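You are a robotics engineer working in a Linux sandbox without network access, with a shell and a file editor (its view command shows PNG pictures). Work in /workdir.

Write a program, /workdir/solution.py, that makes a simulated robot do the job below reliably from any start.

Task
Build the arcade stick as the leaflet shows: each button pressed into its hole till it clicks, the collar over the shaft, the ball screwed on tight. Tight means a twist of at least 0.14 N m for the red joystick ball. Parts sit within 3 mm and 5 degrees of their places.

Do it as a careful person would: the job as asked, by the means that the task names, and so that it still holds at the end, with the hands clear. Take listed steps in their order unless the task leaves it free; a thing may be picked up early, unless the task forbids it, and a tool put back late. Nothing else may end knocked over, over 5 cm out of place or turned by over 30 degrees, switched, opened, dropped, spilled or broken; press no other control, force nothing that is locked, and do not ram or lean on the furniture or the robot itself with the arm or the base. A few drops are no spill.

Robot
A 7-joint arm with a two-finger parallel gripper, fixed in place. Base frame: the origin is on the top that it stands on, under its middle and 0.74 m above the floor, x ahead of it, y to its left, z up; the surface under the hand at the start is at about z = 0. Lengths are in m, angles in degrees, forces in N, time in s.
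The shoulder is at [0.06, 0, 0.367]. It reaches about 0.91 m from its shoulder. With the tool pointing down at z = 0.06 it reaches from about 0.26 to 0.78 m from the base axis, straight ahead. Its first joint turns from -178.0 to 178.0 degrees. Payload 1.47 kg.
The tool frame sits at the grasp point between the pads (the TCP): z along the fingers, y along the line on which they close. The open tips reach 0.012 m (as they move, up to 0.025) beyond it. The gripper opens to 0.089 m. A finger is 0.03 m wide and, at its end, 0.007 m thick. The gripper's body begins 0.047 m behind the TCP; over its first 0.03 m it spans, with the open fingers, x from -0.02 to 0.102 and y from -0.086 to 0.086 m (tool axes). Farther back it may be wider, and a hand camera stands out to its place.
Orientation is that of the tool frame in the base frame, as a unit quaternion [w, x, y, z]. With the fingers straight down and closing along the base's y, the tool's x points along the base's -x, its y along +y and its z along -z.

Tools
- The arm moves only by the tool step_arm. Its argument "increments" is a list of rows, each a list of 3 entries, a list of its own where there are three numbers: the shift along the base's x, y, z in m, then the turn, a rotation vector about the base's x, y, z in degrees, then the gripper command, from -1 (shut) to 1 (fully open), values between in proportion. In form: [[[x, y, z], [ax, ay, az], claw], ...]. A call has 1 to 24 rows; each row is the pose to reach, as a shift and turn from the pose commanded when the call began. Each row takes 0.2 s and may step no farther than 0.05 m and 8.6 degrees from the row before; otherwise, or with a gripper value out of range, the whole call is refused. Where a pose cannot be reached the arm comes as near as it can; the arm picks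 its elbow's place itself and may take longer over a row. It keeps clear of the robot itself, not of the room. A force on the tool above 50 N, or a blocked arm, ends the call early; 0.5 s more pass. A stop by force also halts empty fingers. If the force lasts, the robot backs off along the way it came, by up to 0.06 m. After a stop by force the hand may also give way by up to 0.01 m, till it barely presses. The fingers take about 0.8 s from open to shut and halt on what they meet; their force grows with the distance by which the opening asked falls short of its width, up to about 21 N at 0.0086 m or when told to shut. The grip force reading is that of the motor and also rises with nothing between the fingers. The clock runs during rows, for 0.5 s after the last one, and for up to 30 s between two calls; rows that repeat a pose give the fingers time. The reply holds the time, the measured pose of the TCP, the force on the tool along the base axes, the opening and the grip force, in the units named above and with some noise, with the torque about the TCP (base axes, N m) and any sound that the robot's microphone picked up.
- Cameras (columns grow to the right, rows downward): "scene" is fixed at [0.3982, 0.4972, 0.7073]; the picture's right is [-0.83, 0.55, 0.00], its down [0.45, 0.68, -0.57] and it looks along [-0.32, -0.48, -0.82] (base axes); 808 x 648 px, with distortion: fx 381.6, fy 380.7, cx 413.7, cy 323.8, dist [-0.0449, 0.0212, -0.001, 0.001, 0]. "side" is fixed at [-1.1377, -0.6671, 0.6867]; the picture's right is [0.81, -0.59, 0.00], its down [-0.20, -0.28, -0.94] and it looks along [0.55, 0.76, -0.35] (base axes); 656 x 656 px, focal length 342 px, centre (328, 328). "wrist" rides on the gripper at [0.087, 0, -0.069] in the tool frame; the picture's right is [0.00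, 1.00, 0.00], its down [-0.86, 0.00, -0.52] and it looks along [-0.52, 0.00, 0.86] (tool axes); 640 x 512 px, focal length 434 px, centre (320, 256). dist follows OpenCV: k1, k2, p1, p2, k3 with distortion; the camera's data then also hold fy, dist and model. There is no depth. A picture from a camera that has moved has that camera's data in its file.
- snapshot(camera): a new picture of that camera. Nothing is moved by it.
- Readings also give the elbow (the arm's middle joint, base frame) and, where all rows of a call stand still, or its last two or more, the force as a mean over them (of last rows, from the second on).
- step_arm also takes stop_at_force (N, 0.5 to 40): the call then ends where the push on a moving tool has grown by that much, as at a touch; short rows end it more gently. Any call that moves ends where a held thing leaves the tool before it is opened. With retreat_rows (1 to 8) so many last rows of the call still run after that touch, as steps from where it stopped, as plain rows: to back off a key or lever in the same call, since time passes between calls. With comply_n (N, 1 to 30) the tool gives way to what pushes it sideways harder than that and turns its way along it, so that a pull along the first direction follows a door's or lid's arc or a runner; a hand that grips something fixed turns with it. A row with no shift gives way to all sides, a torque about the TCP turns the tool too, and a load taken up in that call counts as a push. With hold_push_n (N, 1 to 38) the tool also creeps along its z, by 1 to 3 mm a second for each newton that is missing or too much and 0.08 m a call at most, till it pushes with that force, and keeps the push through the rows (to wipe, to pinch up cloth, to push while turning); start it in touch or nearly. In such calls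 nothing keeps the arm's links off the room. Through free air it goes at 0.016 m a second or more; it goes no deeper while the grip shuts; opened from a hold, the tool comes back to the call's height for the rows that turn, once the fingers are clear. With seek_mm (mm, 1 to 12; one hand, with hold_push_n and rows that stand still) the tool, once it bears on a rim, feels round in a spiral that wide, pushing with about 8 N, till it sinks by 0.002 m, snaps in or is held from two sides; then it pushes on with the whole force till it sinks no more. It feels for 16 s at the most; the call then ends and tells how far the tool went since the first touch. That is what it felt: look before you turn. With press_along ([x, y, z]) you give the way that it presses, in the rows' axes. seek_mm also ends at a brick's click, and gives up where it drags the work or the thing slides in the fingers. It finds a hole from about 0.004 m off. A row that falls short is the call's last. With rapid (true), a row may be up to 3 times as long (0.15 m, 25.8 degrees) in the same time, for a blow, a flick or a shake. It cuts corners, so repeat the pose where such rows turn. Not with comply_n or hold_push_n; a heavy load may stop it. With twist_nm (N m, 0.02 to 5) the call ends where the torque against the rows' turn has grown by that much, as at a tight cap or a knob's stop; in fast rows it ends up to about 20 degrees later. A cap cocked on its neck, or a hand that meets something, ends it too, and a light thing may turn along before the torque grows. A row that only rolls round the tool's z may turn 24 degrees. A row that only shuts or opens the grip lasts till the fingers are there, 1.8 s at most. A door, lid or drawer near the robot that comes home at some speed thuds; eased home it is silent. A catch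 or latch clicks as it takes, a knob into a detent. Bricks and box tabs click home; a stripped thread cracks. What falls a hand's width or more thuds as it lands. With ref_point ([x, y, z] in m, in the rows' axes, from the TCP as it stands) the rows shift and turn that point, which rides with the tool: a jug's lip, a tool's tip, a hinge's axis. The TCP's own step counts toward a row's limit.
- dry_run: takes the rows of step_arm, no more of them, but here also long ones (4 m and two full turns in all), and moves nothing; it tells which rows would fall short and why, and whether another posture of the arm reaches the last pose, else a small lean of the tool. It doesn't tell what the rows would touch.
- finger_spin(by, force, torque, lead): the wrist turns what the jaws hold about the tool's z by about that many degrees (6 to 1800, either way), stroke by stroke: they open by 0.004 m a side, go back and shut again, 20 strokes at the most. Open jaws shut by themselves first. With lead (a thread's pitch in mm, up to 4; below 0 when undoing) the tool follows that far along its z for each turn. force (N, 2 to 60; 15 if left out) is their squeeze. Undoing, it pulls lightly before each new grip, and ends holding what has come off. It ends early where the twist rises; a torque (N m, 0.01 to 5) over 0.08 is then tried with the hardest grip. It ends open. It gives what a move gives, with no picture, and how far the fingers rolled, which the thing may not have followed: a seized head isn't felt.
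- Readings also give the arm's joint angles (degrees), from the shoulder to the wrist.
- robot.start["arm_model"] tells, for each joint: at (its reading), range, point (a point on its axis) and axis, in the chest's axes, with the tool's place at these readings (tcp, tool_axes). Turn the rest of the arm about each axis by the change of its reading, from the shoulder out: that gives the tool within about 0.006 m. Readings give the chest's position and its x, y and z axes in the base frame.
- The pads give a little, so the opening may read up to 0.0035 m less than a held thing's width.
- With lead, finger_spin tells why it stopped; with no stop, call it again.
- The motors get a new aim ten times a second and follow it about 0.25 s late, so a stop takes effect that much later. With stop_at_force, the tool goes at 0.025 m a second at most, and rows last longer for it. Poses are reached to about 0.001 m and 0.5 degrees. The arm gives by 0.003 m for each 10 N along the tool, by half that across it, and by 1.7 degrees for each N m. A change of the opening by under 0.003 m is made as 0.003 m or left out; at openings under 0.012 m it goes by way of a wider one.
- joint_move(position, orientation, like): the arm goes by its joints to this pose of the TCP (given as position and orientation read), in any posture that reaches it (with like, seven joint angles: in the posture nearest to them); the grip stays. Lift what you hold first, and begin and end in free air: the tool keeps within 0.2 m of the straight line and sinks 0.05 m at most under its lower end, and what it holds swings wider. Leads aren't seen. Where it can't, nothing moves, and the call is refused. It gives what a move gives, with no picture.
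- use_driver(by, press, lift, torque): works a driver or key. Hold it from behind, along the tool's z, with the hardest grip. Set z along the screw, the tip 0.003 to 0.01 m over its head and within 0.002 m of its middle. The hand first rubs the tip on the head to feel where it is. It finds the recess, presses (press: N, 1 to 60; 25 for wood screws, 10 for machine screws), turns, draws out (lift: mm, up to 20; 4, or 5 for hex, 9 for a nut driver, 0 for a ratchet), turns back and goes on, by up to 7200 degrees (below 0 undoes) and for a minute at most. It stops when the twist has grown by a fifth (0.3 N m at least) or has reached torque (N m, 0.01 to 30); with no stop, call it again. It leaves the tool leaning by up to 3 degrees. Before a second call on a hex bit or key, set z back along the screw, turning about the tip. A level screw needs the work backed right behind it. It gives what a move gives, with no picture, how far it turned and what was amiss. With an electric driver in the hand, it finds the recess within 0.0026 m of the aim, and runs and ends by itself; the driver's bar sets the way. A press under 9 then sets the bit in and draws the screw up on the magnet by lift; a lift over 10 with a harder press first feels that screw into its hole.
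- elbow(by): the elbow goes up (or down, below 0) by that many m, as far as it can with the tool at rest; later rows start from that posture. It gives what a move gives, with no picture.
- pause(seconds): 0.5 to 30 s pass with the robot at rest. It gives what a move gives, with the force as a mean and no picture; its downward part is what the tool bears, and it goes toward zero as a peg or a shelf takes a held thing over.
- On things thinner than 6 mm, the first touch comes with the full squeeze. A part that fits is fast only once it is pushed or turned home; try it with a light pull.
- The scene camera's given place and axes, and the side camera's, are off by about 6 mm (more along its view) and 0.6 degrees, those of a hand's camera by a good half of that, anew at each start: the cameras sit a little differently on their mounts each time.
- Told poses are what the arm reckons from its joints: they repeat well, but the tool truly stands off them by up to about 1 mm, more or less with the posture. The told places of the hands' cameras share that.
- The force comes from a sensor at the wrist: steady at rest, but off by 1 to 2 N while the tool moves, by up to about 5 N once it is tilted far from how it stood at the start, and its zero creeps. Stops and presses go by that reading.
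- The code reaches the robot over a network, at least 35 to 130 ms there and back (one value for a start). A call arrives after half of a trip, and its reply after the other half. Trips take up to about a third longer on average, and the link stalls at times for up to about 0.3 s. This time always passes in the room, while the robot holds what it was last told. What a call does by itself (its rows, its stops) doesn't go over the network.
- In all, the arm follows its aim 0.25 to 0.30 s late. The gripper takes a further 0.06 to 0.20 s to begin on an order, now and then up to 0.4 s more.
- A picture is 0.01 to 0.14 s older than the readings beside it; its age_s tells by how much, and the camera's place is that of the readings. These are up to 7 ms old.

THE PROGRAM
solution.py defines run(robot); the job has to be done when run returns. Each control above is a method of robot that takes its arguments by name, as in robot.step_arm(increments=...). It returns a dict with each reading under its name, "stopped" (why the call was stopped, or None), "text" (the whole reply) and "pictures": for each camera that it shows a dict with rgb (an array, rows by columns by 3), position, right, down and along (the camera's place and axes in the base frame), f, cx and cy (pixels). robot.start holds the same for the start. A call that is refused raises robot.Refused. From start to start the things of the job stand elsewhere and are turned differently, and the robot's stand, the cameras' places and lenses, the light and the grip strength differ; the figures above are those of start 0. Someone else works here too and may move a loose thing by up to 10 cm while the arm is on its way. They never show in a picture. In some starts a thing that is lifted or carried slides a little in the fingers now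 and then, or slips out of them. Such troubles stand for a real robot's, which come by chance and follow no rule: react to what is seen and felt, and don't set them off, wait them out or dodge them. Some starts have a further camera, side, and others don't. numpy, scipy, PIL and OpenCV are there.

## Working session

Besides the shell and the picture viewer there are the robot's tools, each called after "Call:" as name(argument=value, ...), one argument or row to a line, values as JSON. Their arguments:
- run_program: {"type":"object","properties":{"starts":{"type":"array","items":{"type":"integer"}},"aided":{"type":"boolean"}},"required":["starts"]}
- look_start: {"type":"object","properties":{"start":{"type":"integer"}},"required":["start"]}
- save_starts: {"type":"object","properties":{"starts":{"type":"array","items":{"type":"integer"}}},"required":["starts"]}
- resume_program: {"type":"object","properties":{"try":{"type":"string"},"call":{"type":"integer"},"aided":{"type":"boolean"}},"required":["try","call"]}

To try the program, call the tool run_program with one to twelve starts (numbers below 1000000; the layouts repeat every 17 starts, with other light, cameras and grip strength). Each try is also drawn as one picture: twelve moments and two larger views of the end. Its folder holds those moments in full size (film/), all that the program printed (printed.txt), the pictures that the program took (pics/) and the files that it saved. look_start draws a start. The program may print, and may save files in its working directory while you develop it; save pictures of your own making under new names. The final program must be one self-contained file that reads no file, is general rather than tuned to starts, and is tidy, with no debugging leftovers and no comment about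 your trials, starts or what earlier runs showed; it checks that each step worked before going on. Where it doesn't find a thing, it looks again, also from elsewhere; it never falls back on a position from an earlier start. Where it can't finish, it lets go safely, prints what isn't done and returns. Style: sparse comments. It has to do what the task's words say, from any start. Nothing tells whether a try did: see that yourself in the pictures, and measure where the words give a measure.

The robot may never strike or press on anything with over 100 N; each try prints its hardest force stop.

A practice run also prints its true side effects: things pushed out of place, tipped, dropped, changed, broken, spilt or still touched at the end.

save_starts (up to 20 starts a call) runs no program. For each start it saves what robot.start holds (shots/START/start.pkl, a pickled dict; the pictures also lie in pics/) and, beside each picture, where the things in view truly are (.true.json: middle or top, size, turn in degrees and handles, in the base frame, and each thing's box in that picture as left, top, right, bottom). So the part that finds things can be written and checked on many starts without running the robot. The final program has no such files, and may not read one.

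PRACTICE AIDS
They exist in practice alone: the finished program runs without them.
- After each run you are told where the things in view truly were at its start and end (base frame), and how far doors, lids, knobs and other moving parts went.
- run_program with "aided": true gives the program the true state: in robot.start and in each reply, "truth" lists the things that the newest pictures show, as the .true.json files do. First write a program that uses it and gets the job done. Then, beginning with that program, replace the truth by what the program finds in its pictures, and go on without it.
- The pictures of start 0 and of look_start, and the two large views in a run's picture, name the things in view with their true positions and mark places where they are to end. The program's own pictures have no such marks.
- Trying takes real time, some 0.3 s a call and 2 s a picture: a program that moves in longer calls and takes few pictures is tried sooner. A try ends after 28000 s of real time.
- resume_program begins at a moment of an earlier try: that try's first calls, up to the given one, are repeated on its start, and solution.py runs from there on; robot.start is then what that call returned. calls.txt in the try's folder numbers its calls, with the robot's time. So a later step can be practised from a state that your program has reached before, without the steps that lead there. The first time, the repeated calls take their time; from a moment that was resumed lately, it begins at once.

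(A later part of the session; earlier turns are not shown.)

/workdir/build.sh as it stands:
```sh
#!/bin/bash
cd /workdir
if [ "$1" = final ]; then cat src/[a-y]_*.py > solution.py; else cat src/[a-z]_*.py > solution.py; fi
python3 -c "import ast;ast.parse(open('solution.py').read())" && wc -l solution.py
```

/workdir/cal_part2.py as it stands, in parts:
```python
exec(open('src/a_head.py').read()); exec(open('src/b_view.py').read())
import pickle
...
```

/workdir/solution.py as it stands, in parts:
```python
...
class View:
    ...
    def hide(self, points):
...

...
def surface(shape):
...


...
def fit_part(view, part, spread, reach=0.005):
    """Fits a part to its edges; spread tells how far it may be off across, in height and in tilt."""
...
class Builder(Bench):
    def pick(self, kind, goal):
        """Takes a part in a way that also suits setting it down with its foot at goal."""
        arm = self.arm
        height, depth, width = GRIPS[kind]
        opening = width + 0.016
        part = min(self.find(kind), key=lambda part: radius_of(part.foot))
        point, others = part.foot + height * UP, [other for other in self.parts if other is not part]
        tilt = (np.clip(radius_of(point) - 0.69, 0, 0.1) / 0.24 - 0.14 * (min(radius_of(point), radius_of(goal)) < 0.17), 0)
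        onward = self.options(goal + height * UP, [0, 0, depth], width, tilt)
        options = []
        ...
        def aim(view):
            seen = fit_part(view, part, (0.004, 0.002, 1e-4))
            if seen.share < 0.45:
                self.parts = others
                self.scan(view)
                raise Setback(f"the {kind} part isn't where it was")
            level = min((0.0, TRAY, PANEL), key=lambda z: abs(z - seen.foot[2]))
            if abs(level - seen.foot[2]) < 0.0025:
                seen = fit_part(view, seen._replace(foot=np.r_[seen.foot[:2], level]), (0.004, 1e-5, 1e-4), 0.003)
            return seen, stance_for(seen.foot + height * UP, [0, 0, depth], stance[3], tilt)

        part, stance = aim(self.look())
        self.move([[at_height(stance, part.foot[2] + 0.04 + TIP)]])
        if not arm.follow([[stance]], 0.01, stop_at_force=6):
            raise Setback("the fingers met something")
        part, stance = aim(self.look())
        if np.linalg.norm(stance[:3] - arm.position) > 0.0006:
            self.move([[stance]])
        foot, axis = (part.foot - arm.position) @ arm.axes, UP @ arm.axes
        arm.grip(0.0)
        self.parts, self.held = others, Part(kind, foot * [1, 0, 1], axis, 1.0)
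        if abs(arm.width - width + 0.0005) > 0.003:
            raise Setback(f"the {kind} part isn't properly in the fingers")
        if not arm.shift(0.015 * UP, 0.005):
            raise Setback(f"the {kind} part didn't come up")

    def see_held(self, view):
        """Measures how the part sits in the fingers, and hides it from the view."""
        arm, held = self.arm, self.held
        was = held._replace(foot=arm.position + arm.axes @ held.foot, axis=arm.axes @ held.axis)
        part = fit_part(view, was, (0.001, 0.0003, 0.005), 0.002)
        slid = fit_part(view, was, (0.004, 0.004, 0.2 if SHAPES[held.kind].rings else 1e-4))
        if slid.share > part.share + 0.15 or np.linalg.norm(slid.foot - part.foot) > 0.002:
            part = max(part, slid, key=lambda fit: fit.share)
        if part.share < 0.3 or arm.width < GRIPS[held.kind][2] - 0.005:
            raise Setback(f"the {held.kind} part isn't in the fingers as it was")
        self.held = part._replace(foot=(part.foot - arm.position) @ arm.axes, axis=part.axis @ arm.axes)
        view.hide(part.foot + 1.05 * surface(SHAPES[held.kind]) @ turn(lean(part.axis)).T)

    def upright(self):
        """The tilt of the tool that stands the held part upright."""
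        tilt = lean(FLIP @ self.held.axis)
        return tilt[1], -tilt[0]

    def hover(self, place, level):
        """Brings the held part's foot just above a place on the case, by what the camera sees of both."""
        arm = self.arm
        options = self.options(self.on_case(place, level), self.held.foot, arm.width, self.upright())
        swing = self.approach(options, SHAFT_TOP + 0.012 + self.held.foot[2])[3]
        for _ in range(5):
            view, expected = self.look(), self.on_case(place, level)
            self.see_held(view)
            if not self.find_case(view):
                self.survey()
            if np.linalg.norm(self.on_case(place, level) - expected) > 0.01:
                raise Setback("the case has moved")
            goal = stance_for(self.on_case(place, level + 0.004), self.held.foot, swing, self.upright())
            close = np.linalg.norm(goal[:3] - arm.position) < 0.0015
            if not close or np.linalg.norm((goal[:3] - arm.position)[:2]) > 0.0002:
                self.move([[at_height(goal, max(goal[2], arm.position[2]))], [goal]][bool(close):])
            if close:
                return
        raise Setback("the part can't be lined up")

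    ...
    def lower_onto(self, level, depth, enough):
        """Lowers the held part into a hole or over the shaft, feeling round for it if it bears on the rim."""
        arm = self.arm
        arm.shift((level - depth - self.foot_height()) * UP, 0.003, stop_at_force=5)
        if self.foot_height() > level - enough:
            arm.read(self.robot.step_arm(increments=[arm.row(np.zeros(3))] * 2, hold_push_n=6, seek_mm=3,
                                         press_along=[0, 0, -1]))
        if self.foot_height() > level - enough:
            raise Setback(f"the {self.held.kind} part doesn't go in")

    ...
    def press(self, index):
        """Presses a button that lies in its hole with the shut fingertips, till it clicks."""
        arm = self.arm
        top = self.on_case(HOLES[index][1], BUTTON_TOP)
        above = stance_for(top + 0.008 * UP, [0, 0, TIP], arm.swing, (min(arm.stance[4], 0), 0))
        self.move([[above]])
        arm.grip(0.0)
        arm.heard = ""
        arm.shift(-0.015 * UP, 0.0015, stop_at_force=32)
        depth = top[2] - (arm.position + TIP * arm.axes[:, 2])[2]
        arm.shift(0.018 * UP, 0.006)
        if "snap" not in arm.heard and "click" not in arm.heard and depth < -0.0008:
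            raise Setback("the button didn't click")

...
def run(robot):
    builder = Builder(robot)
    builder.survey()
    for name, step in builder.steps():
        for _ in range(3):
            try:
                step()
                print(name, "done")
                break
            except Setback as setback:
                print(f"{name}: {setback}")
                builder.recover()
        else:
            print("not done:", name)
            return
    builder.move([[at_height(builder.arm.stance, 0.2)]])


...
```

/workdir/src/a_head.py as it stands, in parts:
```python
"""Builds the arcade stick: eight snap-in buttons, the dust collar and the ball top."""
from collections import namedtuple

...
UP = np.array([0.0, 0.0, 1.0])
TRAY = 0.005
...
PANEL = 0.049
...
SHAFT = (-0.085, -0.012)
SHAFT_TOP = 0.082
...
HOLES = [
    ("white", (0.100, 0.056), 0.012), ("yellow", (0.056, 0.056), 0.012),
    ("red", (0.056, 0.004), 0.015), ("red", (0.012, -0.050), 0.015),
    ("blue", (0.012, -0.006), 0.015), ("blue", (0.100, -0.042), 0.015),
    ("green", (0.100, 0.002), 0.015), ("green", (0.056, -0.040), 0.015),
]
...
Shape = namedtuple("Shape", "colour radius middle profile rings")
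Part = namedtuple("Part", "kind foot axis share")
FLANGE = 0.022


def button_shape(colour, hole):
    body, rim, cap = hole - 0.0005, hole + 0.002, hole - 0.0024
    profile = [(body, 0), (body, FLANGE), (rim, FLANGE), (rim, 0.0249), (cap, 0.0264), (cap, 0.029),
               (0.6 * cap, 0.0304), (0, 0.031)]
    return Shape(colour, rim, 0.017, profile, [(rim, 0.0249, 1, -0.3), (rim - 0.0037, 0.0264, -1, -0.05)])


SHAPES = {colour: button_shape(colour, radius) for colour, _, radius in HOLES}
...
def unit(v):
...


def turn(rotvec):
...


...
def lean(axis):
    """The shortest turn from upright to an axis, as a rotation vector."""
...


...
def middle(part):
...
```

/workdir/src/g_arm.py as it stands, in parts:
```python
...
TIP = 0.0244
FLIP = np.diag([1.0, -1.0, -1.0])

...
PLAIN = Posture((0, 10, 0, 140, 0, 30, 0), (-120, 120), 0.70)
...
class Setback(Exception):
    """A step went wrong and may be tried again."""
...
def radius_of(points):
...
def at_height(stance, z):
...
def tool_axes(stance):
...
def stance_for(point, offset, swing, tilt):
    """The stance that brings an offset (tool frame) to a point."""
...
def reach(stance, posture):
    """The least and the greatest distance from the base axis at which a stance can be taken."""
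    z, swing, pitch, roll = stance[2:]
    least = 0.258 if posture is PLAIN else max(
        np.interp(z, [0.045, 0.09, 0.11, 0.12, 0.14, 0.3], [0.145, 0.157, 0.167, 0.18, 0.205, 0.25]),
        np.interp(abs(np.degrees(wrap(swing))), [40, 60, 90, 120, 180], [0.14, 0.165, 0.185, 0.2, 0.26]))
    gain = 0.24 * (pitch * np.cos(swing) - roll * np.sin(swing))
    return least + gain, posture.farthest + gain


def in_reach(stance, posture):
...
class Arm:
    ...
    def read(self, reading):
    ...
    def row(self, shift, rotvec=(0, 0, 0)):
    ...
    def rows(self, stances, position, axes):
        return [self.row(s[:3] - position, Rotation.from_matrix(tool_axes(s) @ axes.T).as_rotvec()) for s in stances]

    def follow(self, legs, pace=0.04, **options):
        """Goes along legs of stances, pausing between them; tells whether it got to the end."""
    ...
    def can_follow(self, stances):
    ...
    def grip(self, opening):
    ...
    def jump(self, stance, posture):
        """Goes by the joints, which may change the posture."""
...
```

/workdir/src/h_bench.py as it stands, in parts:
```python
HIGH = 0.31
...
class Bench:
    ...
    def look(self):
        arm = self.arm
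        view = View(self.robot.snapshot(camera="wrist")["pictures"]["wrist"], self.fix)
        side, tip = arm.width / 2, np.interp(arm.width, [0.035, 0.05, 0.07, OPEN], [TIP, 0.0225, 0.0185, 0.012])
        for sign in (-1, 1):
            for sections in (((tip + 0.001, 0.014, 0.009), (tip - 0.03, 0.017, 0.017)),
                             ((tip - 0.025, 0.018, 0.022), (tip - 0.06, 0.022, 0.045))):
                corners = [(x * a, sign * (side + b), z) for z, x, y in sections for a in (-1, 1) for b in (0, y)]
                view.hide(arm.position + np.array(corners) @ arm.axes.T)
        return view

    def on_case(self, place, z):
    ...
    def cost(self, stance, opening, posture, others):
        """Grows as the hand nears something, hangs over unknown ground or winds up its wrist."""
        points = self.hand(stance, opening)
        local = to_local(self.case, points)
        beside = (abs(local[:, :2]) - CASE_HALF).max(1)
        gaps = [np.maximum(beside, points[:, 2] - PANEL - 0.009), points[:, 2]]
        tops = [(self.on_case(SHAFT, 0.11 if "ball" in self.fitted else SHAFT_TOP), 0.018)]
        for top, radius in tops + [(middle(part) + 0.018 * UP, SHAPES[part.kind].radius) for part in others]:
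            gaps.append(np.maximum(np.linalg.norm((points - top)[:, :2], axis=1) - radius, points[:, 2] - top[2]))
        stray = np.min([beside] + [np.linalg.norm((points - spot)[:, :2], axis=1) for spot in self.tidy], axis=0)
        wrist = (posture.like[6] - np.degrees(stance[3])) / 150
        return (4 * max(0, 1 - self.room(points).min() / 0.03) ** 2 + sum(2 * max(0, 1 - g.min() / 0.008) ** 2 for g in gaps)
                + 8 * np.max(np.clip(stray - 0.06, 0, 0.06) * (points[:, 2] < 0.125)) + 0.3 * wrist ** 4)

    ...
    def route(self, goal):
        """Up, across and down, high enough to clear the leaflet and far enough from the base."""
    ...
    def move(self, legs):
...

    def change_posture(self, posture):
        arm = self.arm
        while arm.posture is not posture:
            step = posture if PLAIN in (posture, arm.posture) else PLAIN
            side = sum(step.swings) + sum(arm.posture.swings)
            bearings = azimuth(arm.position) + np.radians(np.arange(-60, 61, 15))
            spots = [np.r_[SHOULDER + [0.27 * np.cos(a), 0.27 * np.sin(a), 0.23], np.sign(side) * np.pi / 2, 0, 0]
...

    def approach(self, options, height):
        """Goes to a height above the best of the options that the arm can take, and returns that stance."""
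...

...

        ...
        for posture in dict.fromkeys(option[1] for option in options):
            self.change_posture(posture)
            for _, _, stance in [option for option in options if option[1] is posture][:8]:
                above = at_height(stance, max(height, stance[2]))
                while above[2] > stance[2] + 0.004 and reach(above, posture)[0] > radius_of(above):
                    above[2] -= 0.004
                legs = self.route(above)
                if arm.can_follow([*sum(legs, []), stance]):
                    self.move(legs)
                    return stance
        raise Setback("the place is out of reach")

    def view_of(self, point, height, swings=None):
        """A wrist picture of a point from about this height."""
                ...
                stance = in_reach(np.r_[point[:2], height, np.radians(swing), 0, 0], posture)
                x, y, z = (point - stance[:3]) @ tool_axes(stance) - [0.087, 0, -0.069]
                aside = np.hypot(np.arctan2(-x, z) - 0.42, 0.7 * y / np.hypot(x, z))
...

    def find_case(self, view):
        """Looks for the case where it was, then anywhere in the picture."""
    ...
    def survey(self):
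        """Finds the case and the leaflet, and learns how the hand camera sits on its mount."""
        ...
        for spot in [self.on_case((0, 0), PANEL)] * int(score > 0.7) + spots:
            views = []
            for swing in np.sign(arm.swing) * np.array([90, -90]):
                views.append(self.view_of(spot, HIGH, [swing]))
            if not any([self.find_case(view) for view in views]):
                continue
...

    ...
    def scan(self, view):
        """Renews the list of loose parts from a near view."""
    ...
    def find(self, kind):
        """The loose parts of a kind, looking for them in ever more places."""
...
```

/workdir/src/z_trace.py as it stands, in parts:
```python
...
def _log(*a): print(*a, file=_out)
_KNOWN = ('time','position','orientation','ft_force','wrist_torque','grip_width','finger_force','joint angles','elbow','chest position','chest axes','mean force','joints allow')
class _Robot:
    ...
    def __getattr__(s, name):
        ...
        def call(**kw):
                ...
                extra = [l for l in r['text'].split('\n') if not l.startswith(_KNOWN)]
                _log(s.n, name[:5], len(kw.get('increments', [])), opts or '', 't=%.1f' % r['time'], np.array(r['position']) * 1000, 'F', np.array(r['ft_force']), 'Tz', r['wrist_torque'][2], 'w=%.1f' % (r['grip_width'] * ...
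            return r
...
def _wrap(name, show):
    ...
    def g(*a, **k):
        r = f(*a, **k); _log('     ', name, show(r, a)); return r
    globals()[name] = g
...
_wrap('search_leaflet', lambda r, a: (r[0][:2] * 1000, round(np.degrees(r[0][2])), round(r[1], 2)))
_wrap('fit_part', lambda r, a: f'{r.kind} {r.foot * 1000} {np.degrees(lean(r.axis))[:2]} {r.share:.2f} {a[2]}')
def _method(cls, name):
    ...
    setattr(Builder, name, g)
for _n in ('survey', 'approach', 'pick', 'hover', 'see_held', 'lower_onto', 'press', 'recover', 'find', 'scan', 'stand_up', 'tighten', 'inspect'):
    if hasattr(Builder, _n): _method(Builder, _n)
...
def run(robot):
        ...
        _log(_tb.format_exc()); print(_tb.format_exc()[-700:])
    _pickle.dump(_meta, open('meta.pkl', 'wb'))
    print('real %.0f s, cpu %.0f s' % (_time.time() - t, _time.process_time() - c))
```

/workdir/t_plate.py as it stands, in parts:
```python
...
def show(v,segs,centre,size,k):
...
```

```bash
cd /workdir && python3 - <<'EOF'
import re
def sub(f,a,b,n=1):
    s=open(f).read(); assert a in s,(f,a); open(f,'w').write(s.replace(a,b,n))
sub('src/a_head.py','''    body, rim, cap = hole - 0.0005, hole + 0.002, hole - 0.0024
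    profile = [(body, 0), (body, FLANGE), (rim, FLANGE), (rim, 0.0249), (cap, 0.0264), (cap, 0.029),
               (0.6 * cap, 0.0304), (0, 0.031)]
    return Shape(colour, rim, 0.017, profile, [(rim, 0.0249, 1, -0.3), (rim - 0.0037, 0.0264, -1, -0.05)])''',
'''    body, rim, cap = hole - 0.00025, hole + 0.002, hole - 0.0025
    profile = [(body - 0.0014, 0), (body, 0.0018), (body, FLANGE), (rim, FLANGE), (rim, 0.0249), (cap, 0.0264),
               (cap, 0.029), (0.8 * cap, 0.0297), (0.5 * cap, 0.0305), (0, BUTTON)]
    return Shape(colour, rim, 0.017, profile, [(rim, 0.0249, 1, -0.3), (rim - 0.0037, 0.0262, -1, -0.05)])''')
sub('src/a_head.py','FLANGE = 0.022\n','FLANGE, BUTTON = 0.022, 0.031\n')
f='src/g_arm.py'
sub(f,'FLIP = np','CAMERA = np.array([0.087, 0.0, -0.069])\nFLIP = np')
sub(f,'least = 0.258 if posture is PLAIN','least = np.interp(z, [0.15, 0.2], [0.27, 0.258]) if posture is PLAIN')
sub(f,'''        return [self.row(s[:3] - position, Rotation.from_matrix(tool_axes(s) @ axes.T).as_rotvec()) for s in stances]
''','''        rows, last = [], np.zeros(3)
        for stance in stances:
            short = Rotation.from_matrix(tool_axes(stance) @ axes.T).as_rotvec()
            last = min(short, short - 2 * np.pi * unit(short), key=lambda rotvec: np.linalg.norm(rotvec - last))
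            rows.append(self.row(stance[:3] - position, last))
        return rows
''')
f='src/h_bench.py'
sub(f,'''        side, tip = arm.width''','''        arm.position = arm.stance[:3] = view.told - arm.axes @ CAMERA
        side, tip = arm.width''')
sub(f,'''        wrist = (posture.like[6] - np.degrees(stance[3])) / 150
''','''        wrist = (posture.like[6] - np.degrees(stance[3])) / 150
        cramped = (posture is PLAIN and stance[2] < 0.15) * max(0, 0.32 - radius_of(stance)) / 0.025
''')
sub(f,'+ 0.3 * wrist ** 4)','+ 0.3 * wrist ** 4 + cramped)')
sub(f,'''    def change_posture(self, posture):
        arm = self.arm
        while arm.posture is not posture:
            step = posture if PLAIN in (posture, arm.posture) else PLAIN
            side = sum(step.swings) + sum(arm.posture.swings)
''','''    def change_posture(self, posture):
        """Takes a posture afresh, by way of the plain one."""
        arm = self.arm
        for step in [posture] if posture is arm.posture or PLAIN in (posture, arm.posture) else [PLAIN, posture]:
            side = sum(step.swings) + sum(arm.posture.swings)
''')
sub(f,'''            self.change_posture(posture)
            for _, _, stance in [option for option in options if option[1] is posture][:8]:
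                above = at_height(stance, max(height, stance[2]))
                while above[2] > stance[2] + 0.004 and reach(above, posture)[0] > radius_of(above):
                    above[2] -= 0.004
                legs = self.route(above)
                if arm.can_follow([*sum(legs, []), stance]):
                    self.move(legs)
                    return stance
''','''            for afresh in (False, True) if posture is arm.posture else (True,):
                if afresh:
                    self.change_posture(posture)
                for _, _, stance in [option for option in options if option[1] is posture][:8]:
                    above = at_height(stance, max(height, stance[2]))
                    while above[2] > stance[2] + 0.004 and reach(above, posture)[0] > radius_of(above):
                        above[2] -= 0.004
                    legs = self.route(above)
                    if arm.can_follow([*sum(legs, []), stance]):
                        self.move(legs)
                        return stance
''')
sub(f,"- [0.087, 0, -0.069]","- CAMERA")
sub(f,'''            views = []
            for swing in np.sign(arm.swing) * np.array([90, -90]):
                views.append(self.view_of(spot, HIGH, [swing]))
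''','''            views = [self.view_of(spot, HIGH, [np.copysign(90, arm.swing)])]
            arm.jump(arm.stance * [1, 1, 1, -1, 0, 0], PLAIN)
            views.append(self.look())
''')
f='src/z_trace.py'
sub(f,"'joints allow')","'joints allow','stops so far','stopped')")
sub(f,"r['stopped'] or ''","(r['stopped'] or '')[:90]")
sub(f,"{r.share:.2f} {a[2]}')","{r.share:.2f} {a[2]}' if r.share > 0.35 else None)")
sub(f,"r = f(*a, **k); _log('     ', name, show(r, a)); return r","r = f(*a, **k); s = show(r, a)\n        if s is not None: _log('     ', name, s)\n        return r")
sub(f,"'stand_up', 'tighten', 'inspect')","'stand_up', 'tighten', 'start_thread', 'set_down', 'seen_at', 'twist')")
sub(f,"    _pickle.dump(_meta","    _pickle.dump(_meta",1)
EOF
cat > src/i_job.py <<'EOF'


# Height on the part at which it is held, how far beyond the TCP, and the width there.
GRIPS = {kind: (0.0235, 0.016, 2 * shape.radius) for kind, shape in SHAPES.items()}
GRIPS.update(collar=(0.0125, 0.0205, 0.018), ball=(0.016, 0.017, 0.035))
SEAT = PANEL - FLANGE
BALL_SEAT = 0.076
TWIST_NEEDED, TWIST = 0.14, 0.2
TRIES = 6


class Builder(Bench):
    def pick(self, kind, goal):
        """Takes a part in a way that also suits setting it down with its foot at goal."""
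        arm = self.arm
        height, depth, width = GRIPS[kind]
        opening = width + 0.016
        part = min(self.find(kind), key=lambda part: radius_of(part.foot))
        point, others = part.foot + height * UP, [other for other in self.parts if other is not part]
        tilt = (np.clip(radius_of(point) - 0.69, 0, 0.1) / 0.24 - 0.14 * (min(radius_of(point), radius_of(goal)) < 0.17), 0)
        onward = self.options(goal + height * UP, [0, 0, depth], width, tilt)
        options = []
        for cost, posture, stance in self.options(point, [0, 0, depth], opening, tilt, others):
            then = [later + (0.04 * abs(end[3] - stance[3]) if way is posture else 3) for later, way, end in onward]
            options.append((cost + min(then, default=0), posture, stance))
        arm.opening = opening
        stance = self.approach(options, 0.12)

        def aim(view):
            seen = fit_part(view, part, (0.004, 0.002, 1e-4))
            if seen.share < 0.4:
                self.parts = others
                self.scan(view)
                raise Setback(f"the {kind} part isn't where it was")
            level = min((0.0, TRAY, PANEL), key=lambda z: abs(z - seen.foot[2]))
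            if abs(level - seen.foot[2]) < 0.0025:
                seen = fit_part(view, seen._replace(foot=np.r_[seen.foot[:2], level]), (0.004, 1e-5, 1e-4), 0.003)
            return seen, stance_for(seen.foot + height * UP, [0, 0, depth], stance[3], tilt)

        part, stance = aim(self.look())
        self.move([[at_height(stance, part.foot[2] + 0.04 + TIP)]])
        if not arm.follow([[stance]], 0.01, stop_at_force=6):
            raise Setback("the fingers met something")
        part, stance = aim(self.look())
        foot = (part.foot - arm.position) @ arm.axes
        if np.linalg.norm(stance[:3] - arm.position) > 0.001:
            self.move([[stance]])
            foot = (part.foot - stance[:3]) @ arm.axes
        arm.grip(0.0)
        self.parts = others
        if abs(arm.width - width + 0.0005) > 0.003:
            arm.grip(opening)
            raise Setback(f"the {kind} part isn't properly in the fingers")
        self.held, self.taken_from = Part(kind, foot * [1, 0, 1], UP @ arm.axes, 1.0), part.foot
        if not arm.shift(0.015 * UP, 0.005):
            raise Setback(f"the {kind} part didn't come up")

    def holding(self):
        return self.held is not None and self.arm.width > 0.6 * GRIPS[self.held.kind][2]

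    def see_held(self, view):
        """Measures how the part sits in the fingers, and hides it from the view."""
        arm, shape = self.arm, SHAPES[self.held.kind]
        if not self.holding():
            raise Setback(f"the {self.held.kind} part has slipped out")
        was = self.held._replace(foot=arm.position + arm.axes @ self.held.foot, axis=arm.axes @ self.held.axis)
        tilts = bool(shape.rings)
        part = fit_part(view, was, (0.001, 0.0005, 0.01 if tilts else 1e-4), 0.002, True)
        for shift, angle in product((0, 0.004, 0.008), (0, -0.2, 0.2) if tilts else (0,)):
            if part.share > 0.85:
                break
            axis = turn(angle * arm.axes[:, 1]) @ was.axis
            guess = was._replace(foot=middle(was) - shift * UP - shape.middle * axis, axis=axis)
            slid = fit_part(view, guess, (0.004, 0.004, 0.2 if tilts else 1e-4), 0.004, True)
            part = slid if slid.share > part.share + 0.1 else part
        if part.share < 0.45:
            raise Setback(f"the {part.kind} part isn't in the fingers as it was")
        self.held = part._replace(foot=(part.foot - arm.position) @ arm.axes, axis=part.axis @ arm.axes)
        view.hide(part.foot + 1.05 * surface(shape) @ turn(lean(part.axis)).T)

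    def upright(self):
        """The tilt of the tool that stands the held part upright."""
        tilt = lean(FLIP @ self.held.axis)
        return tilt[1], -tilt[0]

    def hover(self, place, level, spare=0.0):
        """Brings the held part's foot just above a place on the case, by what the camera sees of both."""
        arm = self.arm
        options = self.options(self.on_case(place, level), self.held.foot, arm.width, self.upright())
        options = [option for option in options if np.degrees(option[2][3] - spare) >= option[1].swings[0] - 1]
        swing = self.approach(options, SHAFT_TOP + 0.012 + self.held.foot[2])[3]
        for _ in range(5):
            view, expected = self.look(), self.on_case(place, level)
            self.see_held(view)
            if not self.find_case(view):
                self.survey()
                raise Setback("the case was out of sight")
            if np.linalg.norm(self.on_case(place, level) - expected) > 0.01:
                raise Setback("the case has moved")
            goal = stance_for(self.on_case(place, level + 0.004), self.held.foot, swing, self.upright())
            close = np.linalg.norm(goal[:3] - arm.position) < 0.0015
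            if not close or np.linalg.norm((goal[:3] - arm.position)[:2]) > 0.0003:
                self.move([[at_height(goal, max(goal[2], arm.position[2]))], [goal]][bool(close):])
            if close:
                return
        raise Setback("the part can't be lined up")

    def foot(self):
        return self.arm.position + self.arm.axes @ self.held.foot

    def lower_onto(self, level, depth, enough):
        """Lowers the held part into a hole or over the shaft, feeling round for it if it bears on the rim."""
        arm = self.arm
        arm.shift((level - depth - self.foot()[2]) * UP, 0.003, stop_at_force=5)
        if self.foot()[2] > level - enough and self.holding():
            arm.read(self.robot.step_arm(increments=[arm.row(np.zeros(3))] * 2, hold_push_n=6, seek_mm=3,
                                         press_along=[0, 0, -1]))
        if self.foot()[2] > level - enough:
            raise Setback(f"the {self.held.kind} part doesn't go in")

    def let_go(self):
        self.arm.grip(max(self.arm.width, GRIPS[self.held.kind][2]) + 0.009)
        self.held = None

    def seen_at(self, view, kind, place, levels):
        """The part that stands at a place on the case with its foot near one of the levels, if there is one."""
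        self.find_case(view)
        parts = [fit_part(view, Part(kind, self.on_case(place, z), UP, 0.0), (0.0005, 0.003, 1e-4), 0.003) for z in levels]
        part = max(parts, key=lambda part: part.share)
        if part.share > 0.4 and np.linalg.norm(part.foot - self.on_case(place, part.foot[2])) < 0.0025:
            return part

    def press(self, place, top):
        """Presses a button that lies in its hole with the shut fingertips, till it clicks."""
        arm = self.arm
        point, tilt = self.on_case(place, top + 0.006), (-0.14 * (radius_of(self.on_case(place, 0)) < 0.17), 0)
        if np.linalg.norm(point - arm.position) > 0.04:
            self.approach(self.options(point, [0, 0, TIP], 0.0, tilt), 0.12)
        self.move([[stance_for(point, [0, 0, TIP], arm.swing, tilt)]])
        arm.grip(0.0)
        arm.heard = ""
        arm.shift((SEAT + BUTTON - 0.007 - point[2]) * UP, 0.0015, stop_at_force=32)
        proud = (arm.position + TIP * arm.axes[:, 2])[2] - SEAT - BUTTON
        arm.shift(0.018 * UP, 0.006)
        if "snap" not in arm.heard and "click" not in arm.heard and proud > 0.0008:
            raise Setback("the button didn't click")

    def fit_button(self, index, again):
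        colour, place, _ = HOLES[index]
        levels = SEAT + np.array([0.002, 0.009, 0.016])
        button = again and self.seen_at(self.view_of(self.on_case(place, PANEL), 0.14), colour, place, levels)
        if not button:
            if self.held is None:
                self.pick(colour, self.on_case(place, PANEL))
            self.hover(place, PANEL)
            self.lower_onto(PANEL, 0.005, 0.0025)
            self.let_go()
            button = self.seen_at(self.look(), colour, place, levels)
        if not button:
            raise Setback("the button isn't in its hole")
        self.press(place, button.foot[2] + BUTTON)
        self.seated.append(index)

    def fit_collar(self, again):
        collar = again and self.seen_at(self.view_of(self.on_case(SHAFT, PANEL), 0.14), "collar", SHAFT, [PANEL])
        if not collar:
            if self.held is None:
                self.pick("collar", self.on_case(SHAFT, SHAFT_TOP))
            self.hover(SHAFT, SHAFT_TOP)
            self.lower_onto(SHAFT_TOP, SHAFT_TOP - PANEL - 0.002, 0.012)
            self.let_go()
            collar = self.seen_at(self.look(), "collar", SHAFT, [PANEL])
        if not collar or collar.foot[2] > PANEL + 0.0025:
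            raise Setback("the collar isn't down on the panel")
        self.fitted.append("collar")

    def start_thread(self):
        """Sets the held ball on the shaft and turns it till a light pull shows that the thread has taken."""
        arm = self.arm
        self.hover(SHAFT, SHAFT_TOP + 0.001, np.pi / 2)
        arm.shift(-0.009 * UP, 0.001, stop_at_force=3)
        foot, tilt = self.foot(), arm.stance[4:]
        self.move([[stance_for(foot - 0.0002 * angle * UP, self.held.foot, arm.swing - angle, tilt)
                    for angle in np.linspace(0, np.pi / 2, 13)]])
        if arm.shift(0.005 * UP, 0.0005, stop_at_force=3 + max(arm.force[2], 0)) or not self.holding():
            raise Setback("the thread didn't take")
        self.let_go()

    def twist(self):
        """Turns the ball a little further and returns the twist that it bears."""
        arm = self.arm
        arm.grip(0.0)
        rest = arm.torque[2]
        rows = [arm.row(np.zeros(3), -np.radians(0.5 * k) * UP) for k in range(1, 25)]
        arm.read(self.robot.step_arm(increments=rows, twist_nm=TWIST_NEEDED + 0.02))
        twist = arm.torque[2] - rest
        arm.grip(0.05)
        return twist

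    def tighten(self, ball):
        arm = self.arm
        height, depth, width = GRIPS["ball"]
        point = self.on_case(SHAFT, ball.foot[2] + height)
        arm.opening = width + 0.016
        options = self.options(point, [0, 0, depth], arm.opening)
        stance = self.approach(options, 0.15)
        self.move([[stance]])
        for _ in range(5):
            arm.read(self.robot.finger_spin(by=1080, force=20, torque=TWIST, lead=1.15))
            if arm.stopped:
                break
        arm.opening = arm.width
        twist = self.twist()
        ball = self.seen_at(self.look(), "ball", SHAFT, [BALL_SEAT])
        print(f"twist on the ball: {twist:.2f} N m")
        if twist < TWIST_NEEDED or not ball or ball.foot[2] > BALL_SEAT + 0.0025:
            raise Setback("the ball isn't tight")

    def fit_ball(self, again):
        levels = [BALL_SEAT + 0.002, SHAFT_TOP]
        ball = again and self.seen_at(self.view_of(self.on_case(SHAFT, 0.1), 0.17), "ball", SHAFT, levels)
        if not ball:
            if "ball" in self.fitted:
                self.fitted.remove("ball")
            if self.held is None:
                self.pick("ball", self.on_case(SHAFT, SHAFT_TOP))
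            self.start_thread()
            self.fitted.append("ball")
            ball = self.seen_at(self.look(), "ball", SHAFT, levels)
        if not ball:
            raise Setback("the ball isn't on the shaft")
        self.tighten(ball)

    def recover(self):
        arm = self.arm
        if self.held is not None and not self.holding():
            self.hints.append((9, SHAPES[self.held.kind].colour, at_height(arm.position, 0.022)))
            self.held = None
        arm.shift(0.02 * UP)

    def steps(self):
        for colour in dict.fromkeys(hole[0] for hole in HOLES):
            holes = [i for i, hole in enumerate(HOLES) if hole[0] == colour]
            for i in sorted(holes, key=lambda i: radius_of(self.on_case(HOLES[i][1], 0))):
                yield f"{colour} button", partial(self.fit_button, i)
        yield "collar", self.fit_collar
        yield "ball", self.fit_ball

    def carry_out(self, name, step):
        for attempt in range(TRIES):
            try:
                step(attempt > 0 and self.held is None)
                return True
            except Setback as setback:
                print(f"{name}: {setback}")
                self.recover()
        return False


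def run(robot):
    builder = Builder(robot)
    if not builder.carry_out("survey", lambda again: builder.survey()):
        print("not done: the whole job")
        return
    for name, step in builder.steps():
        if not builder.carry_out(name, step):
            print("not done:", name)
            return
    builder.arm.follow([[in_reach(at_height(builder.arm.stance, 0.2), builder.arm.posture)]])
    print("done")
EOF
sed -i 's/^from collections import namedtuple/from collections import namedtuple\nfrom functools import partial\nfrom itertools import product/' src/a_head.py && ./build.sh && python3 -m pyflakes solution.py 2>&1 | head
```

```text
1204 solution.py
python3.13: No module named pyflakes
```

Call:
run_program(
  starts=[9,2,11,8,0,5],
  aided=true,
)

```text
start 9: the program ran to its end; ended at 456 s after 306 calls; force stops 0; side effects: st ball is still touched; picture: runs/010_start9/film.png
truly, at the start (base frame, m): arcade stick case middle [0.356, 0.23, 0.041], turned -91.0 degrees; white dust collar middle [0.378, 0.455, 0.013], turned -86.0 degrees; red joystick ball middle [0.374, 0.527, 0.022], turned -86.0 degrees; large red snap-in button middle [0.264, 0.52, 0.02], turned -86.0 degrees; large blue snap-in button middle [0.323, 0.452, 0.02], turned -86.0 degrees; large green snap-in button middle [0.28, 0.012, 0.02], turned -100.0 degrees; large red snap-in button middle [0.268, 0.448, 0.02], turned -86.0 degrees; large blue snap-in button middle [0.319, 0.523, 0.02], turned -86.0 degrees; large green snap-in button middle [0.268, -0.059, 0.02], turned -100.0 degrees; small yellow snap-in button middle [0.377, -0.065, 0.02], turned -31.0 degrees; small white snap-in button middle [0.322, -0.069, 0.02], turned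 -100.0 degrees; arcade stick leaflet middle [0.582, 0.209, 0.133], turned -88.0 degrees; button tray middle [0.328, -0.033, 0.006], turned -100.0 degrees; stick parts tray middle [0.321, 0.488, 0.007], turned -86.0 degrees
truly, at the end (base frame, m): arcade stick case middle [0.351, 0.227, 0.041], turned -92.0 degrees; white dust collar middle [0.343, 0.312, 0.057], turned -84.0 degrees; red joystick ball middle [0.343, 0.313, 0.124], turned -110.0 degrees; large red snap-in button middle [0.353, 0.17, 0.042], turned -128.0 degrees; large blue snap-in button middle [0.305, 0.128, 0.042], turned -121.0 degrees; large green snap-in button middle [0.349, 0.127, 0.042], turned -77.0 degrees; large red snap-in button middle [0.301, 0.217, 0.042], turned -110.0 degrees; large blue snap-in button middle [0.345, 0.215, 0.042], turned -112.0 degrees; large green snap-in button middle [0.309, 0.172, 0.042], turned -49.0 degrees; small yellow snap-in button middle [0.405, 0.168, 0.042], turned 4.0 degrees; small white snap-in button middle [0.403, 0.124, 0.042], turned -67.0 degrees; stick parts tray middle [0.321, 0.487, 0.007], turned -86.0 degrees; arcade stick leaflet middle [0.582, 0.209, 0.133], turned -88.0 degrees; button tray middle [0.329, -0.033, 0.006], turned -100.0 degrees; yellow t-shirt middle [0.299, 0.717, 0.032], its own corners (two of the hem, then the upper outer ends) [[0.294, 0.796, 0.001], [0.303, 0.724, 0.001], [0.201, 0.668, 0.001], [0.376, 0.772, 0.001]], the middle of its top edge [0.277, 0.633, 0.005], 20% lying open
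red button: the red part isn't where it was
collar: the collar isn't down on the panel
ball: the thread didn't take
ball: the thread didn't take
ball: the thread didn't take
ball: the thread didn't take
ball: the thread didn't take
ball: the thread didn't take
not done: ball
real 639 s, cpu 35 s

start 2: the program ran to its end; ended at 717 s after 391 calls; force stops 0; side effects: none; picture: runs/010_start2/film.png
truly, at the start (base frame, m): arcade stick case middle [0.265, 0.003, 0.041], turned -103.0 degrees; white dust collar middle [0.374, 0.252, 0.013], turned -91.0 degrees; red joystick ball middle [0.375, 0.324, 0.022], turned -91.0 degrees; large red snap-in button middle [0.265, 0.326, 0.02], turned -91.0 degrees; large blue snap-in button middle [0.319, 0.253, 0.02], turned -91.0 degrees; large green snap-in button middle [0.265, -0.209, 0.02], turned -90.0 degrees; large red snap-in button middle [0.264, 0.254, 0.02], turned -91.0 degrees; large blue snap-in button middle [0.32, 0.325, 0.02], turned -91.0 degrees; large green snap-in button middle [0.265, -0.281, 0.02], turned -90.0 degrees; small yellow snap-in button middle [0.372, -0.275, 0.02], turned 2.0 degrees; small white snap-in button middle [0.32, -0.281, 0.02], turned -90.0 degrees; arcade stick leaflet middle [0.543, -0.022, 0.133], turned -87.0 degrees; button tray middle [0.32, -0.245, 0.006], turned -90.0 degrees
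truly, at the end (base frame, m): arcade stick case middle [0.261, 0.004, 0.041], turned -105.0 degrees; white dust collar middle [0.272, 0.089, 0.057], turned -85.0 degrees; red joystick ball middle [0.272, 0.089, 0.092], turned -112.0 degrees; large blue snap-in button middle [0.194, -0.081, 0.042], turned 18.0 degrees; large green snap-in button middle [0.208, -0.04, 0.042], turned -51.0 degrees; large red snap-in button middle [0.21, 0.006, 0.042], turned -97.0 degrees; large blue snap-in button middle [0.252, -0.006, 0.042], turned -149.0 degrees; large green snap-in button middle [0.237, -0.093, 0.042], turned -1.0 degrees; small yellow snap-in button middle [0.3, -0.065, 0.042], turned 22.0 degrees; small white snap-in button middle [0.289, -0.107, 0.042], turned -72.0 degrees; stick parts tray middle [0.319, 0.289, 0.007], turned -91.0 degrees; arcade stick leaflet middle [0.543, -0.022, 0.133], turned -87.0 degrees; button tray middle [0.32, -0.245, 0.006], turned -90.0 degrees; yellow t-shirt middle [0.299, 0.517, 0.032], its own corners (two of the hem, then the upper outer ends) [[0.294, 0.596, 0.001], [0.303, 0.524, 0.001], [0.201, 0.468, 0.001], [0.376, 0.572, 0.001]], the middle of its top edge [0.277, 0.433, 0.005], 20% lying open
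collar: the collar isn't down on the panel
collar: the collar isn't down on the panel
twist on the ball: -0.13 N m
ball: the ball isn't tight
twist on the ball: -0.01 N m
ball: the ball isn't tight
twist on the ball: 0.04 N m
ball: the ball isn't tight
twist on the ball: -0.16 N m
ball: the ball isn't tight
twist on the ball: -0.15 N m
ball: the ball isn't tight
twist on the ball: -0.09 N m
ball: the ball isn't tight
not done: ball
real 970 s, cpu 41 s

start 11: the program ran to its end; ended at 422 s after 265 calls; force stops 0; side effects: none; picture: runs/010_start11/film.png
truly, at the start (base frame, m): arcade stick case middle [0.432, -0.306, 0.041], turned 168.0 degrees; white dust collar middle [0.649, -0.375, 0.013], turned 180.0 degrees; red joystick ball middle [0.721, -0.375, 0.022], turned 180.0 degrees; large red snap-in button middle [0.721, -0.265, 0.02], turned 180.0 degrees; large blue snap-in button middle [0.649, -0.32, 0.02], turned 180.0 degrees; large green snap-in button middle [0.172, -0.273, 0.02], turned 173.0 degrees; large red snap-in button middle [0.649, -0.265, 0.02], turned 180.0 degrees; large blue snap-in button middle [0.721, -0.32, 0.02], turned 180.0 degrees; large green snap-in button middle [0.1, -0.265, 0.02], turned 173.0 degrees; small yellow snap-in button middle [0.138, -0.372, 0.02], turned -138.0 degrees; small white snap-in button middle [0.129, -0.321, 0.02], turned 66.0 degrees; arcade stick leaflet middle [0.462, -0.547, 0.133], turned 178.0 degrees; button tray middle [0.13, -0.324, 0.006], turned 173.0 degrees
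truly, at the end (base frame, m): arcade stick case middle [0.432, -0.306, 0.041], turned 168.0 degrees; white dust collar middle [0.649, -0.375, 0.013], turned 180.0 degrees; red joystick ball middle [0.721, -0.375, 0.022], turned 180.0 degrees; large red snap-in button middle [0.721, -0.265, 0.02], turned 180.0 degrees; large blue snap-in button middle [0.649, -0.32, 0.02], turned 180.0 degrees; large green snap-in button middle [0.172, -0.273, 0.02], turned 173.0 degrees; large red snap-in button middle [0.649, -0.265, 0.02], turned 180.0 degrees; large blue snap-in button middle [0.721, -0.32, 0.02], turned 180.0 degrees; large green snap-in button middle [0.1, -0.265, 0.02], turned 173.0 degrees; small yellow snap-in button middle [0.138, -0.372, 0.02], turned -138.0 degrees; small white snap-in button middle [0.129, -0.321, 0.02], turned 66.0 degrees; arcade stick leaflet middle [0.462, -0.547, 0.133], turned 178.0 degrees; button tray middle [0.13, -0.324, 0.006], turned 173.0 degrees; stick parts tray middle [0.685, -0.32, 0.007], turned 180.0 degrees
survey: the case is nowhere to be seen
survey: the case is nowhere to be seen
survey: the case is nowhere to be seen
survey: the case is nowhere to be seen
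survey: the case is nowhere to be seen
survey: the case is nowhere to be seen
not done: the whole job
real 546 s, cpu 70 s

start 8: the program ran to its end; ended at 491 s after 314 calls; force stops 0; side effects: none; picture: runs/010_start8/film.png
truly, at the start (base frame, m): arcade stick case middle [0.279, 0.23, 0.041], turned -109.0 degrees; white dust collar middle [0.328, 0.468, 0.013], turned -87.0 degrees; red joystick ball middle [0.325, 0.54, 0.022], turned -87.0 degrees; large red snap-in button middle [0.215, 0.534, 0.02], turned -87.0 degrees; large blue snap-in button middle [0.274, 0.465, 0.02], turned -87.0 degrees; large green snap-in button middle [0.221, -0.001, 0.02], turned -93.0 degrees; large red snap-in button middle [0.219, 0.462, 0.02], turned -87.0 degrees; large blue snap-in button middle [0.27, 0.537, 0.02], turned -87.0 degrees; large green snap-in button middle [0.217, -0.073, 0.02], turned -93.0 degrees; small yellow snap-in button middle [0.328, -0.037, 0.02], turned 137.0 degrees; small white snap-in button middle [0.319, -0.099, 0.02], turned 96.0 degrees; arcade stick leaflet middle [0.536, 0.208, 0.133], turned -88.0 degrees; button tray middle [0.274, -0.041, 0.006], turned -93.0 degrees
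truly, at the end (base frame, m): arcade stick case middle [0.279, 0.23, 0.041], turned -109.0 degrees; white dust collar middle [0.328, 0.468, 0.013], turned -87.0 degrees; red joystick ball middle [0.325, 0.54, 0.022], turned -87.0 degrees; large red snap-in button middle [0.215, 0.534, 0.02], turned -87.0 degrees; large blue snap-in button middle [0.274, 0.465, 0.02], turned -87.0 degrees; large green snap-in button middle [0.221, -0.001, 0.02], turned -93.0 degrees; large red snap-in button middle [0.219, 0.462, 0.02], turned -87.0 degrees; large blue snap-in button middle [0.27, 0.537, 0.02], turned -87.0 degrees; large green snap-in button middle [0.217, -0.073, 0.02], turned -93.0 degrees; small yellow snap-in button middle [0.328, -0.037, 0.02], turned 137.0 degrees; small white snap-in button middle [0.319, -0.099, 0.02], turned 96.0 degrees
survey: the case is nowhere to be seen
survey: the case is nowhere to be seen
survey: the case is nowhere to be seen
survey: the case is nowhere to be seen
survey: the case is nowhere to be seen
survey: the case is nowhere to be seen
not done: the whole job
real 679 s, cpu 102 s

start 0: the program ran to its end; ended at 620 s after 328 calls; force stops 0; side effects: none; picture: runs/010_start0/film.png
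truly, at the start (base frame, m): arcade stick case middle [0.327, -0.028, 0.041], turned -133.0 degrees; white dust collar middle [0.547, 0.088, 0.013], turned -135.0 degrees; red joystick ball middle [0.598, 0.138, 0.022], turned -135.0 degrees; large red snap-in button middle [0.52, 0.216, 0.02], turned -135.0 degrees; large blue snap-in button middle [0.508, 0.126, 0.02], turned -135.0 degrees; large green snap-in button middle [0.137, -0.165, 0.02], turned -122.0 degrees; large red snap-in button middle [0.47, 0.165, 0.02], turned -135.0 degrees; large blue snap-in button middle [0.559, 0.177, 0.02], turned -135.0 degrees; large green snap-in button middle [0.098, -0.225, 0.02], turned -122.0 degrees; small yellow snap-in button middle [0.183, -0.194, 0.02], turned -122.0 degrees; small white snap-in button middle [0.191, -0.257, 0.02], turned 84.0 degrees; arcade stick leaflet middle [0.55, -0.174, 0.133], turned -130.0 degrees; button tray middle [0.164, -0.224, 0.006], turned -122.0 degrees
truly, at the end (base frame, m): arcade stick case middle [0.325, -0.028, 0.041], turned -133.0 degrees; white dust collar middle [0.374, 0.042, 0.057], turned -137.0 degrees; red joystick ball middle [0.374, 0.042, 0.092], turned -148.0 degrees; large red snap-in button middle [0.29, -0.072, 0.042], turned -173.0 degrees; large blue snap-in button middle [0.226, -0.073, 0.042], turned -159.0 degrees; large green snap-in button middle [0.258, -0.042, 0.042], turned 12.0 degrees; large red snap-in button middle [0.28, -0.003, 0.042], turned -157.0 degrees; large blue snap-in button middle [0.313, -0.033, 0.042], turned -167.0 degrees; large green snap-in button middle [0.259, -0.103, 0.042], turned -71.0 degrees; small yellow snap-in button middle [0.328, -0.107, 0.042], turned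 -86.0 degrees; small white snap-in button middle [0.298, -0.14, 0.042], turned 118.0 degrees; stick parts tray middle [0.534, 0.152, 0.007], turned -135.0 degrees; arcade stick leaflet middle [0.55, -0.174, 0.133], turned -130.0 degrees; button tray middle [0.164, -0.224, 0.006], turned -122.0 degrees; yellow t-shirt middle [0.683, 0.33, 0.032], its own corners (two of the hem, then the upper outer ends) [[0.736, 0.39, 0.001], [0.691, 0.333, 0.001], [0.579, 0.365, 0.001], [0.776, 0.315, 0.001]], the middle of its top edge [0.608, 0.287, 0.005], 20% lying open
collar: the collar isn't down on the panel
twist on the ball: -0.15 N m
ball: the ball isn't tight
twist on the ball: -0.12 N m
ball: the ball isn't tight
twist on the ball: -0.13 N m
ball: the ball isn't tight
twist on the ball: 0.03 N m
ball: the ball isn't tight
twist on the ball: -0.10 N m
ball: the ball isn't tight
twist on the ball: -0.11 N m
ball: the ball isn't tight
not done: ball
real 821 s, cpu 33 s

start 5: the program ran to its end; ended at 421 s after 303 calls; force stops 0; side effects: st ball is still touched; picture: runs/010_start5/film.png
truly, at the start (base frame, m): arcade stick case middle [0.258, -0.146, 0.041], turned -128.0 degrees; white dust collar middle [0.477, -0.054, 0.013], turned -135.0 degrees; red joystick ball middle [0.528, -0.003, 0.022], turned -135.0 degrees; large red snap-in button middle [0.45, 0.075, 0.02], turned -135.0 degrees; large blue snap-in button middle [0.438, -0.015, 0.02], turned -135.0 degrees; large green snap-in button middle [0.093, -0.299, 0.02], turned -140.0 degrees; large red snap-in button middle [0.399, 0.024, 0.02], turned -135.0 degrees; large blue snap-in button middle [0.489, 0.036, 0.02], turned -135.0 degrees; large green snap-in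 button middle [0.1, -0.432, 0.02], turned 116.0 degrees; small yellow snap-in button middle [0.128, -0.341, 0.02], turned -140.0 degrees; small white snap-in button middle [0.073, -0.387, 0.02], turned -140.0 degrees; arcade stick leaflet middle [0.404, -0.377, 0.133], turned -137.0 degrees; button tray middle [0.101, -0.364, 0.006], turned -140.0 degrees; stick parts tray middle [0.463, 0.011, 0.007], turned -135.0 degrees
truly, at the end (base frame, m): arcade stick case middle [0.259, -0.145, 0.041], turned -128.0 degrees; white dust collar middle [0.302, -0.071, 0.057], turned -141.0 degrees; red joystick ball middle [0.303, -0.072, 0.124], turned 148.0 degrees; large red snap-in button middle [0.227, -0.191, 0.042], turned 165.0 degrees; large blue snap-in button middle [0.164, -0.197, 0.042], turned -179.0 degrees; large green snap-in button middle [0.193, -0.164, 0.042], turned -88.0 degrees; large red snap-in button middle [0.212, -0.123, 0.042], turned 171.0 degrees; large blue snap-in button middle [0.247, -0.151, 0.042], turned 179.0 degrees; large green snap-in button middle [0.199, -0.225, 0.042], turned 139.0 degrees; small yellow snap-in button middle [0.268, -0.223, 0.042], turned -110.0 degrees; small white snap-in button middle [0.241, -0.258, 0.042], turned -106.0 degrees; stick parts tray middle [0.463, 0.011, 0.007], turned -135.0 degrees; arcade stick leaflet middle [0.404, -0.377, 0.133], turned -137.0 degrees; button tray middle [0.101, -0.364, 0.006], turned -140.0 degrees; yellow t-shirt middle [0.613, 0.189, 0.032], its own corners (two of the hem, then the upper outer ends) [[0.665, 0.248, 0.001], [0.62, 0.191, 0.001], [0.508, 0.224, 0.001], [0.706, 0.174, 0.001]], the middle of its top edge [0.538, 0.146, 0.005], 20% lying open
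blue button: the arm can't change its posture (it found no way there; nothing moved)
collar: the collar isn't down on the panel
ball: the thread didn't take
ball: the thread didn't take
ball: the thread didn't take
ball: the thread didn't take
ball: the thread didn't take
ball: the thread didn't take
not done: ball
real 610 s, cpu 33 s
```

```bash
cd /workdir; cat > tr.sh <<'EOF'
#!/bin/bash
# tr.sh run from-pattern [n] [occurrence]
f=runs/$1/trace.txt; l=$(grep -n -- "$2" $f | sed -n "${4:-1}p" | cut -d: -f1)
tail -n +$l $f | head -${3:-40} | sed 's/np.float64//g; s/array//g' | cut -c1-${W:-220}
EOF
chmod +x tr.sh; ./tr.sh 010_start11 'survey' 32; ./tr.sh 010_start8 'survey' 22
```

```text
>> survey
1 step_ 5  t=1.7 [ 255.  -265.4  329.5] F [-0.2  0.4  0.1] Tz 0.0 w=88.9 J [-53, -27, 0, 142, 0, 64, 126]  
2 snap scene #0
      search_case (([ 423., -315.]), 168, 0.87)
3 joint 0  t=3.6 [ 317.  -222.8  330.5] F [-0.3  0.   0.1] Tz 0.01 w=88.9 J [-40, -25, 0, 141, 0, 64, 90]  
>> approach 0.31
5 step_ 5  t=5.2 [ 422.8 -315.3  308.8] F [-0.1  0.2  0.2] Tz 0.0 w=88.9 J [-40, 3, -1, 116, 0, 60, 89]  
      stance [ 423. -315.  310.] [-90.   0.   0.] r=0.481 best cost 0.25 room 0.228
6 snap wrist #1
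7 joint 0  t=9.6 [ 422.5 -315.6  309. ] F [0.1 0.  0.1] Tz 0.0 w=88.9 J [-41, 3, 0, 116, 0, 60, -89]  
8 snap wrist #2
      fit_case (1, ([ 418.6, -317.8]), (173.23), None, 0.1)
      search_case (([ 439., -301.]), 167, 1.19)
      fit_case (1, ([ 435.1, -301.2]), (168.22), None, 0.36)
      fit_case (1, ([ 424.8, -309.4]), (167.29), None, 0.34)
      search_case (([ 427., -311.]), 168, 0.83)
      fit_case (1, ([ 424.8, -309.4]), (167.29), None, 0.34)
>> approach 0.31
10 step_ 5  t=12.5 [ 317.3 -222.1  310.2] F [-0.1  0.3  0. ] Tz 0.0 w=88.9 J [-40, -24, 0, 143, 0, 61, -89]  
      stance [ 316.8 -222.8  310. ] [90.  0.  0.] r=0.340 best cost 0.25 room 0.184
11 snap wrist #3
12 joint 0  t=16.8 [ 316.5 -222.8  309.5] F [-0.2  0.   0. ] Tz 0.0 w=88.9 J [-42, -24, 1, 143, 0, 60, 89]  
13 snap wrist #4
      fit_case (1, ([ 427.5, -312.3]), (167.56), None, 0.38)
      search_case (([ 431., -311.]), 167, 0.49)
      fit_case (1, ([ 427.5, -312.3]), (167.56), None, 0.39)
      fit_case (1, ([ 418.7, -321. ]), (170.65), None, 0.12)
      search_case (([ 441., -303.]), 166, 0.89)
      fit_case (1, ([ 437.7, -303.9]), (168.15), None, 0.35)
>> approach 0.31
15 step_ 7  t=20.2 [400.4   1.  310. ] F [-0.1  0.1  0.1] Tz 0.0 w=88.9 J [-20, -25, 18, 143, 9, 61, 82]  
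      stance [400.   0. 310.] [-90.   0.   0.] r=0.340 best cost 0.25 room 0.189
>> survey
1 step_ 3  t=1.3 [347.1 163.1 329.5] F [ 0.1 -0.2  0.1] Tz -0.01 w=88.8 J [56, -30, -23, 142, -12, 66, -139]  
2 snap scene #0
      search_case (([277., 237.]), 250, 1.1)
3 joint 0  t=3.5 [289.4 250.7 329.9] F [ 0.   0.1 -0.1] Tz 0.0 w=88.8 J [49, -25, -2, 141, -1, 64, -88]  
>> approach 0.31
5 step_ 2  t=4.5 [276.4 237.1 309.8] F [-0.1  0.1  0.3] Tz 0.0 w=88.8 J [49, -28, -2, 146, -1, 62, -89]  
      stance [277. 237. 310.] [90.  0.  0.] r=0.321 best cost 0.25 room 0.170
6 snap wrist #1
7 joint 0  t=8.9 [276.5 237.6 309.9] F [ 0.1 -0.2  0.4] Tz -0.02 w=88.8 J [45, -28, 2, 146, 1, 61, 89]  
8 snap wrist #2
      fit_case (1, ([276.7, 225.8]), (250.71), None, 0.36)
      search_case (([279., 229.]), 252, 0.98)
      fit_case (1, ([276.7, 225.8]), (250.71), None, 0.36)
      fit_case (1, ([281.4, 232.8]), (251.26), None, 0.38)
      search_case (([281., 235.]), 250, 1.17)
      fit_case (1, ([281.4, 232.8]), (251.26), None, 0.38)
>> approach 0.31
10 step_ 2  t=11.2 [290.1 250.  310.1] F [-0.3 -0.4  0.3] Tz -0.01 w=88.8 J [45, -24, 2, 143, 0, 61, 89]  
      stance [289.6 250.8 310. ] [-90.   0.   0.] r=0.340 best cost 0.25 room 0.184
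11 snap wrist #3
12 joint 0  t=15.5 [289.8 250.7 309.4] F [ 0.  -0.2  0.2] Tz -0.01 w=88.8 J [49, -24, -2, 143, -1, 60, -89]  
```

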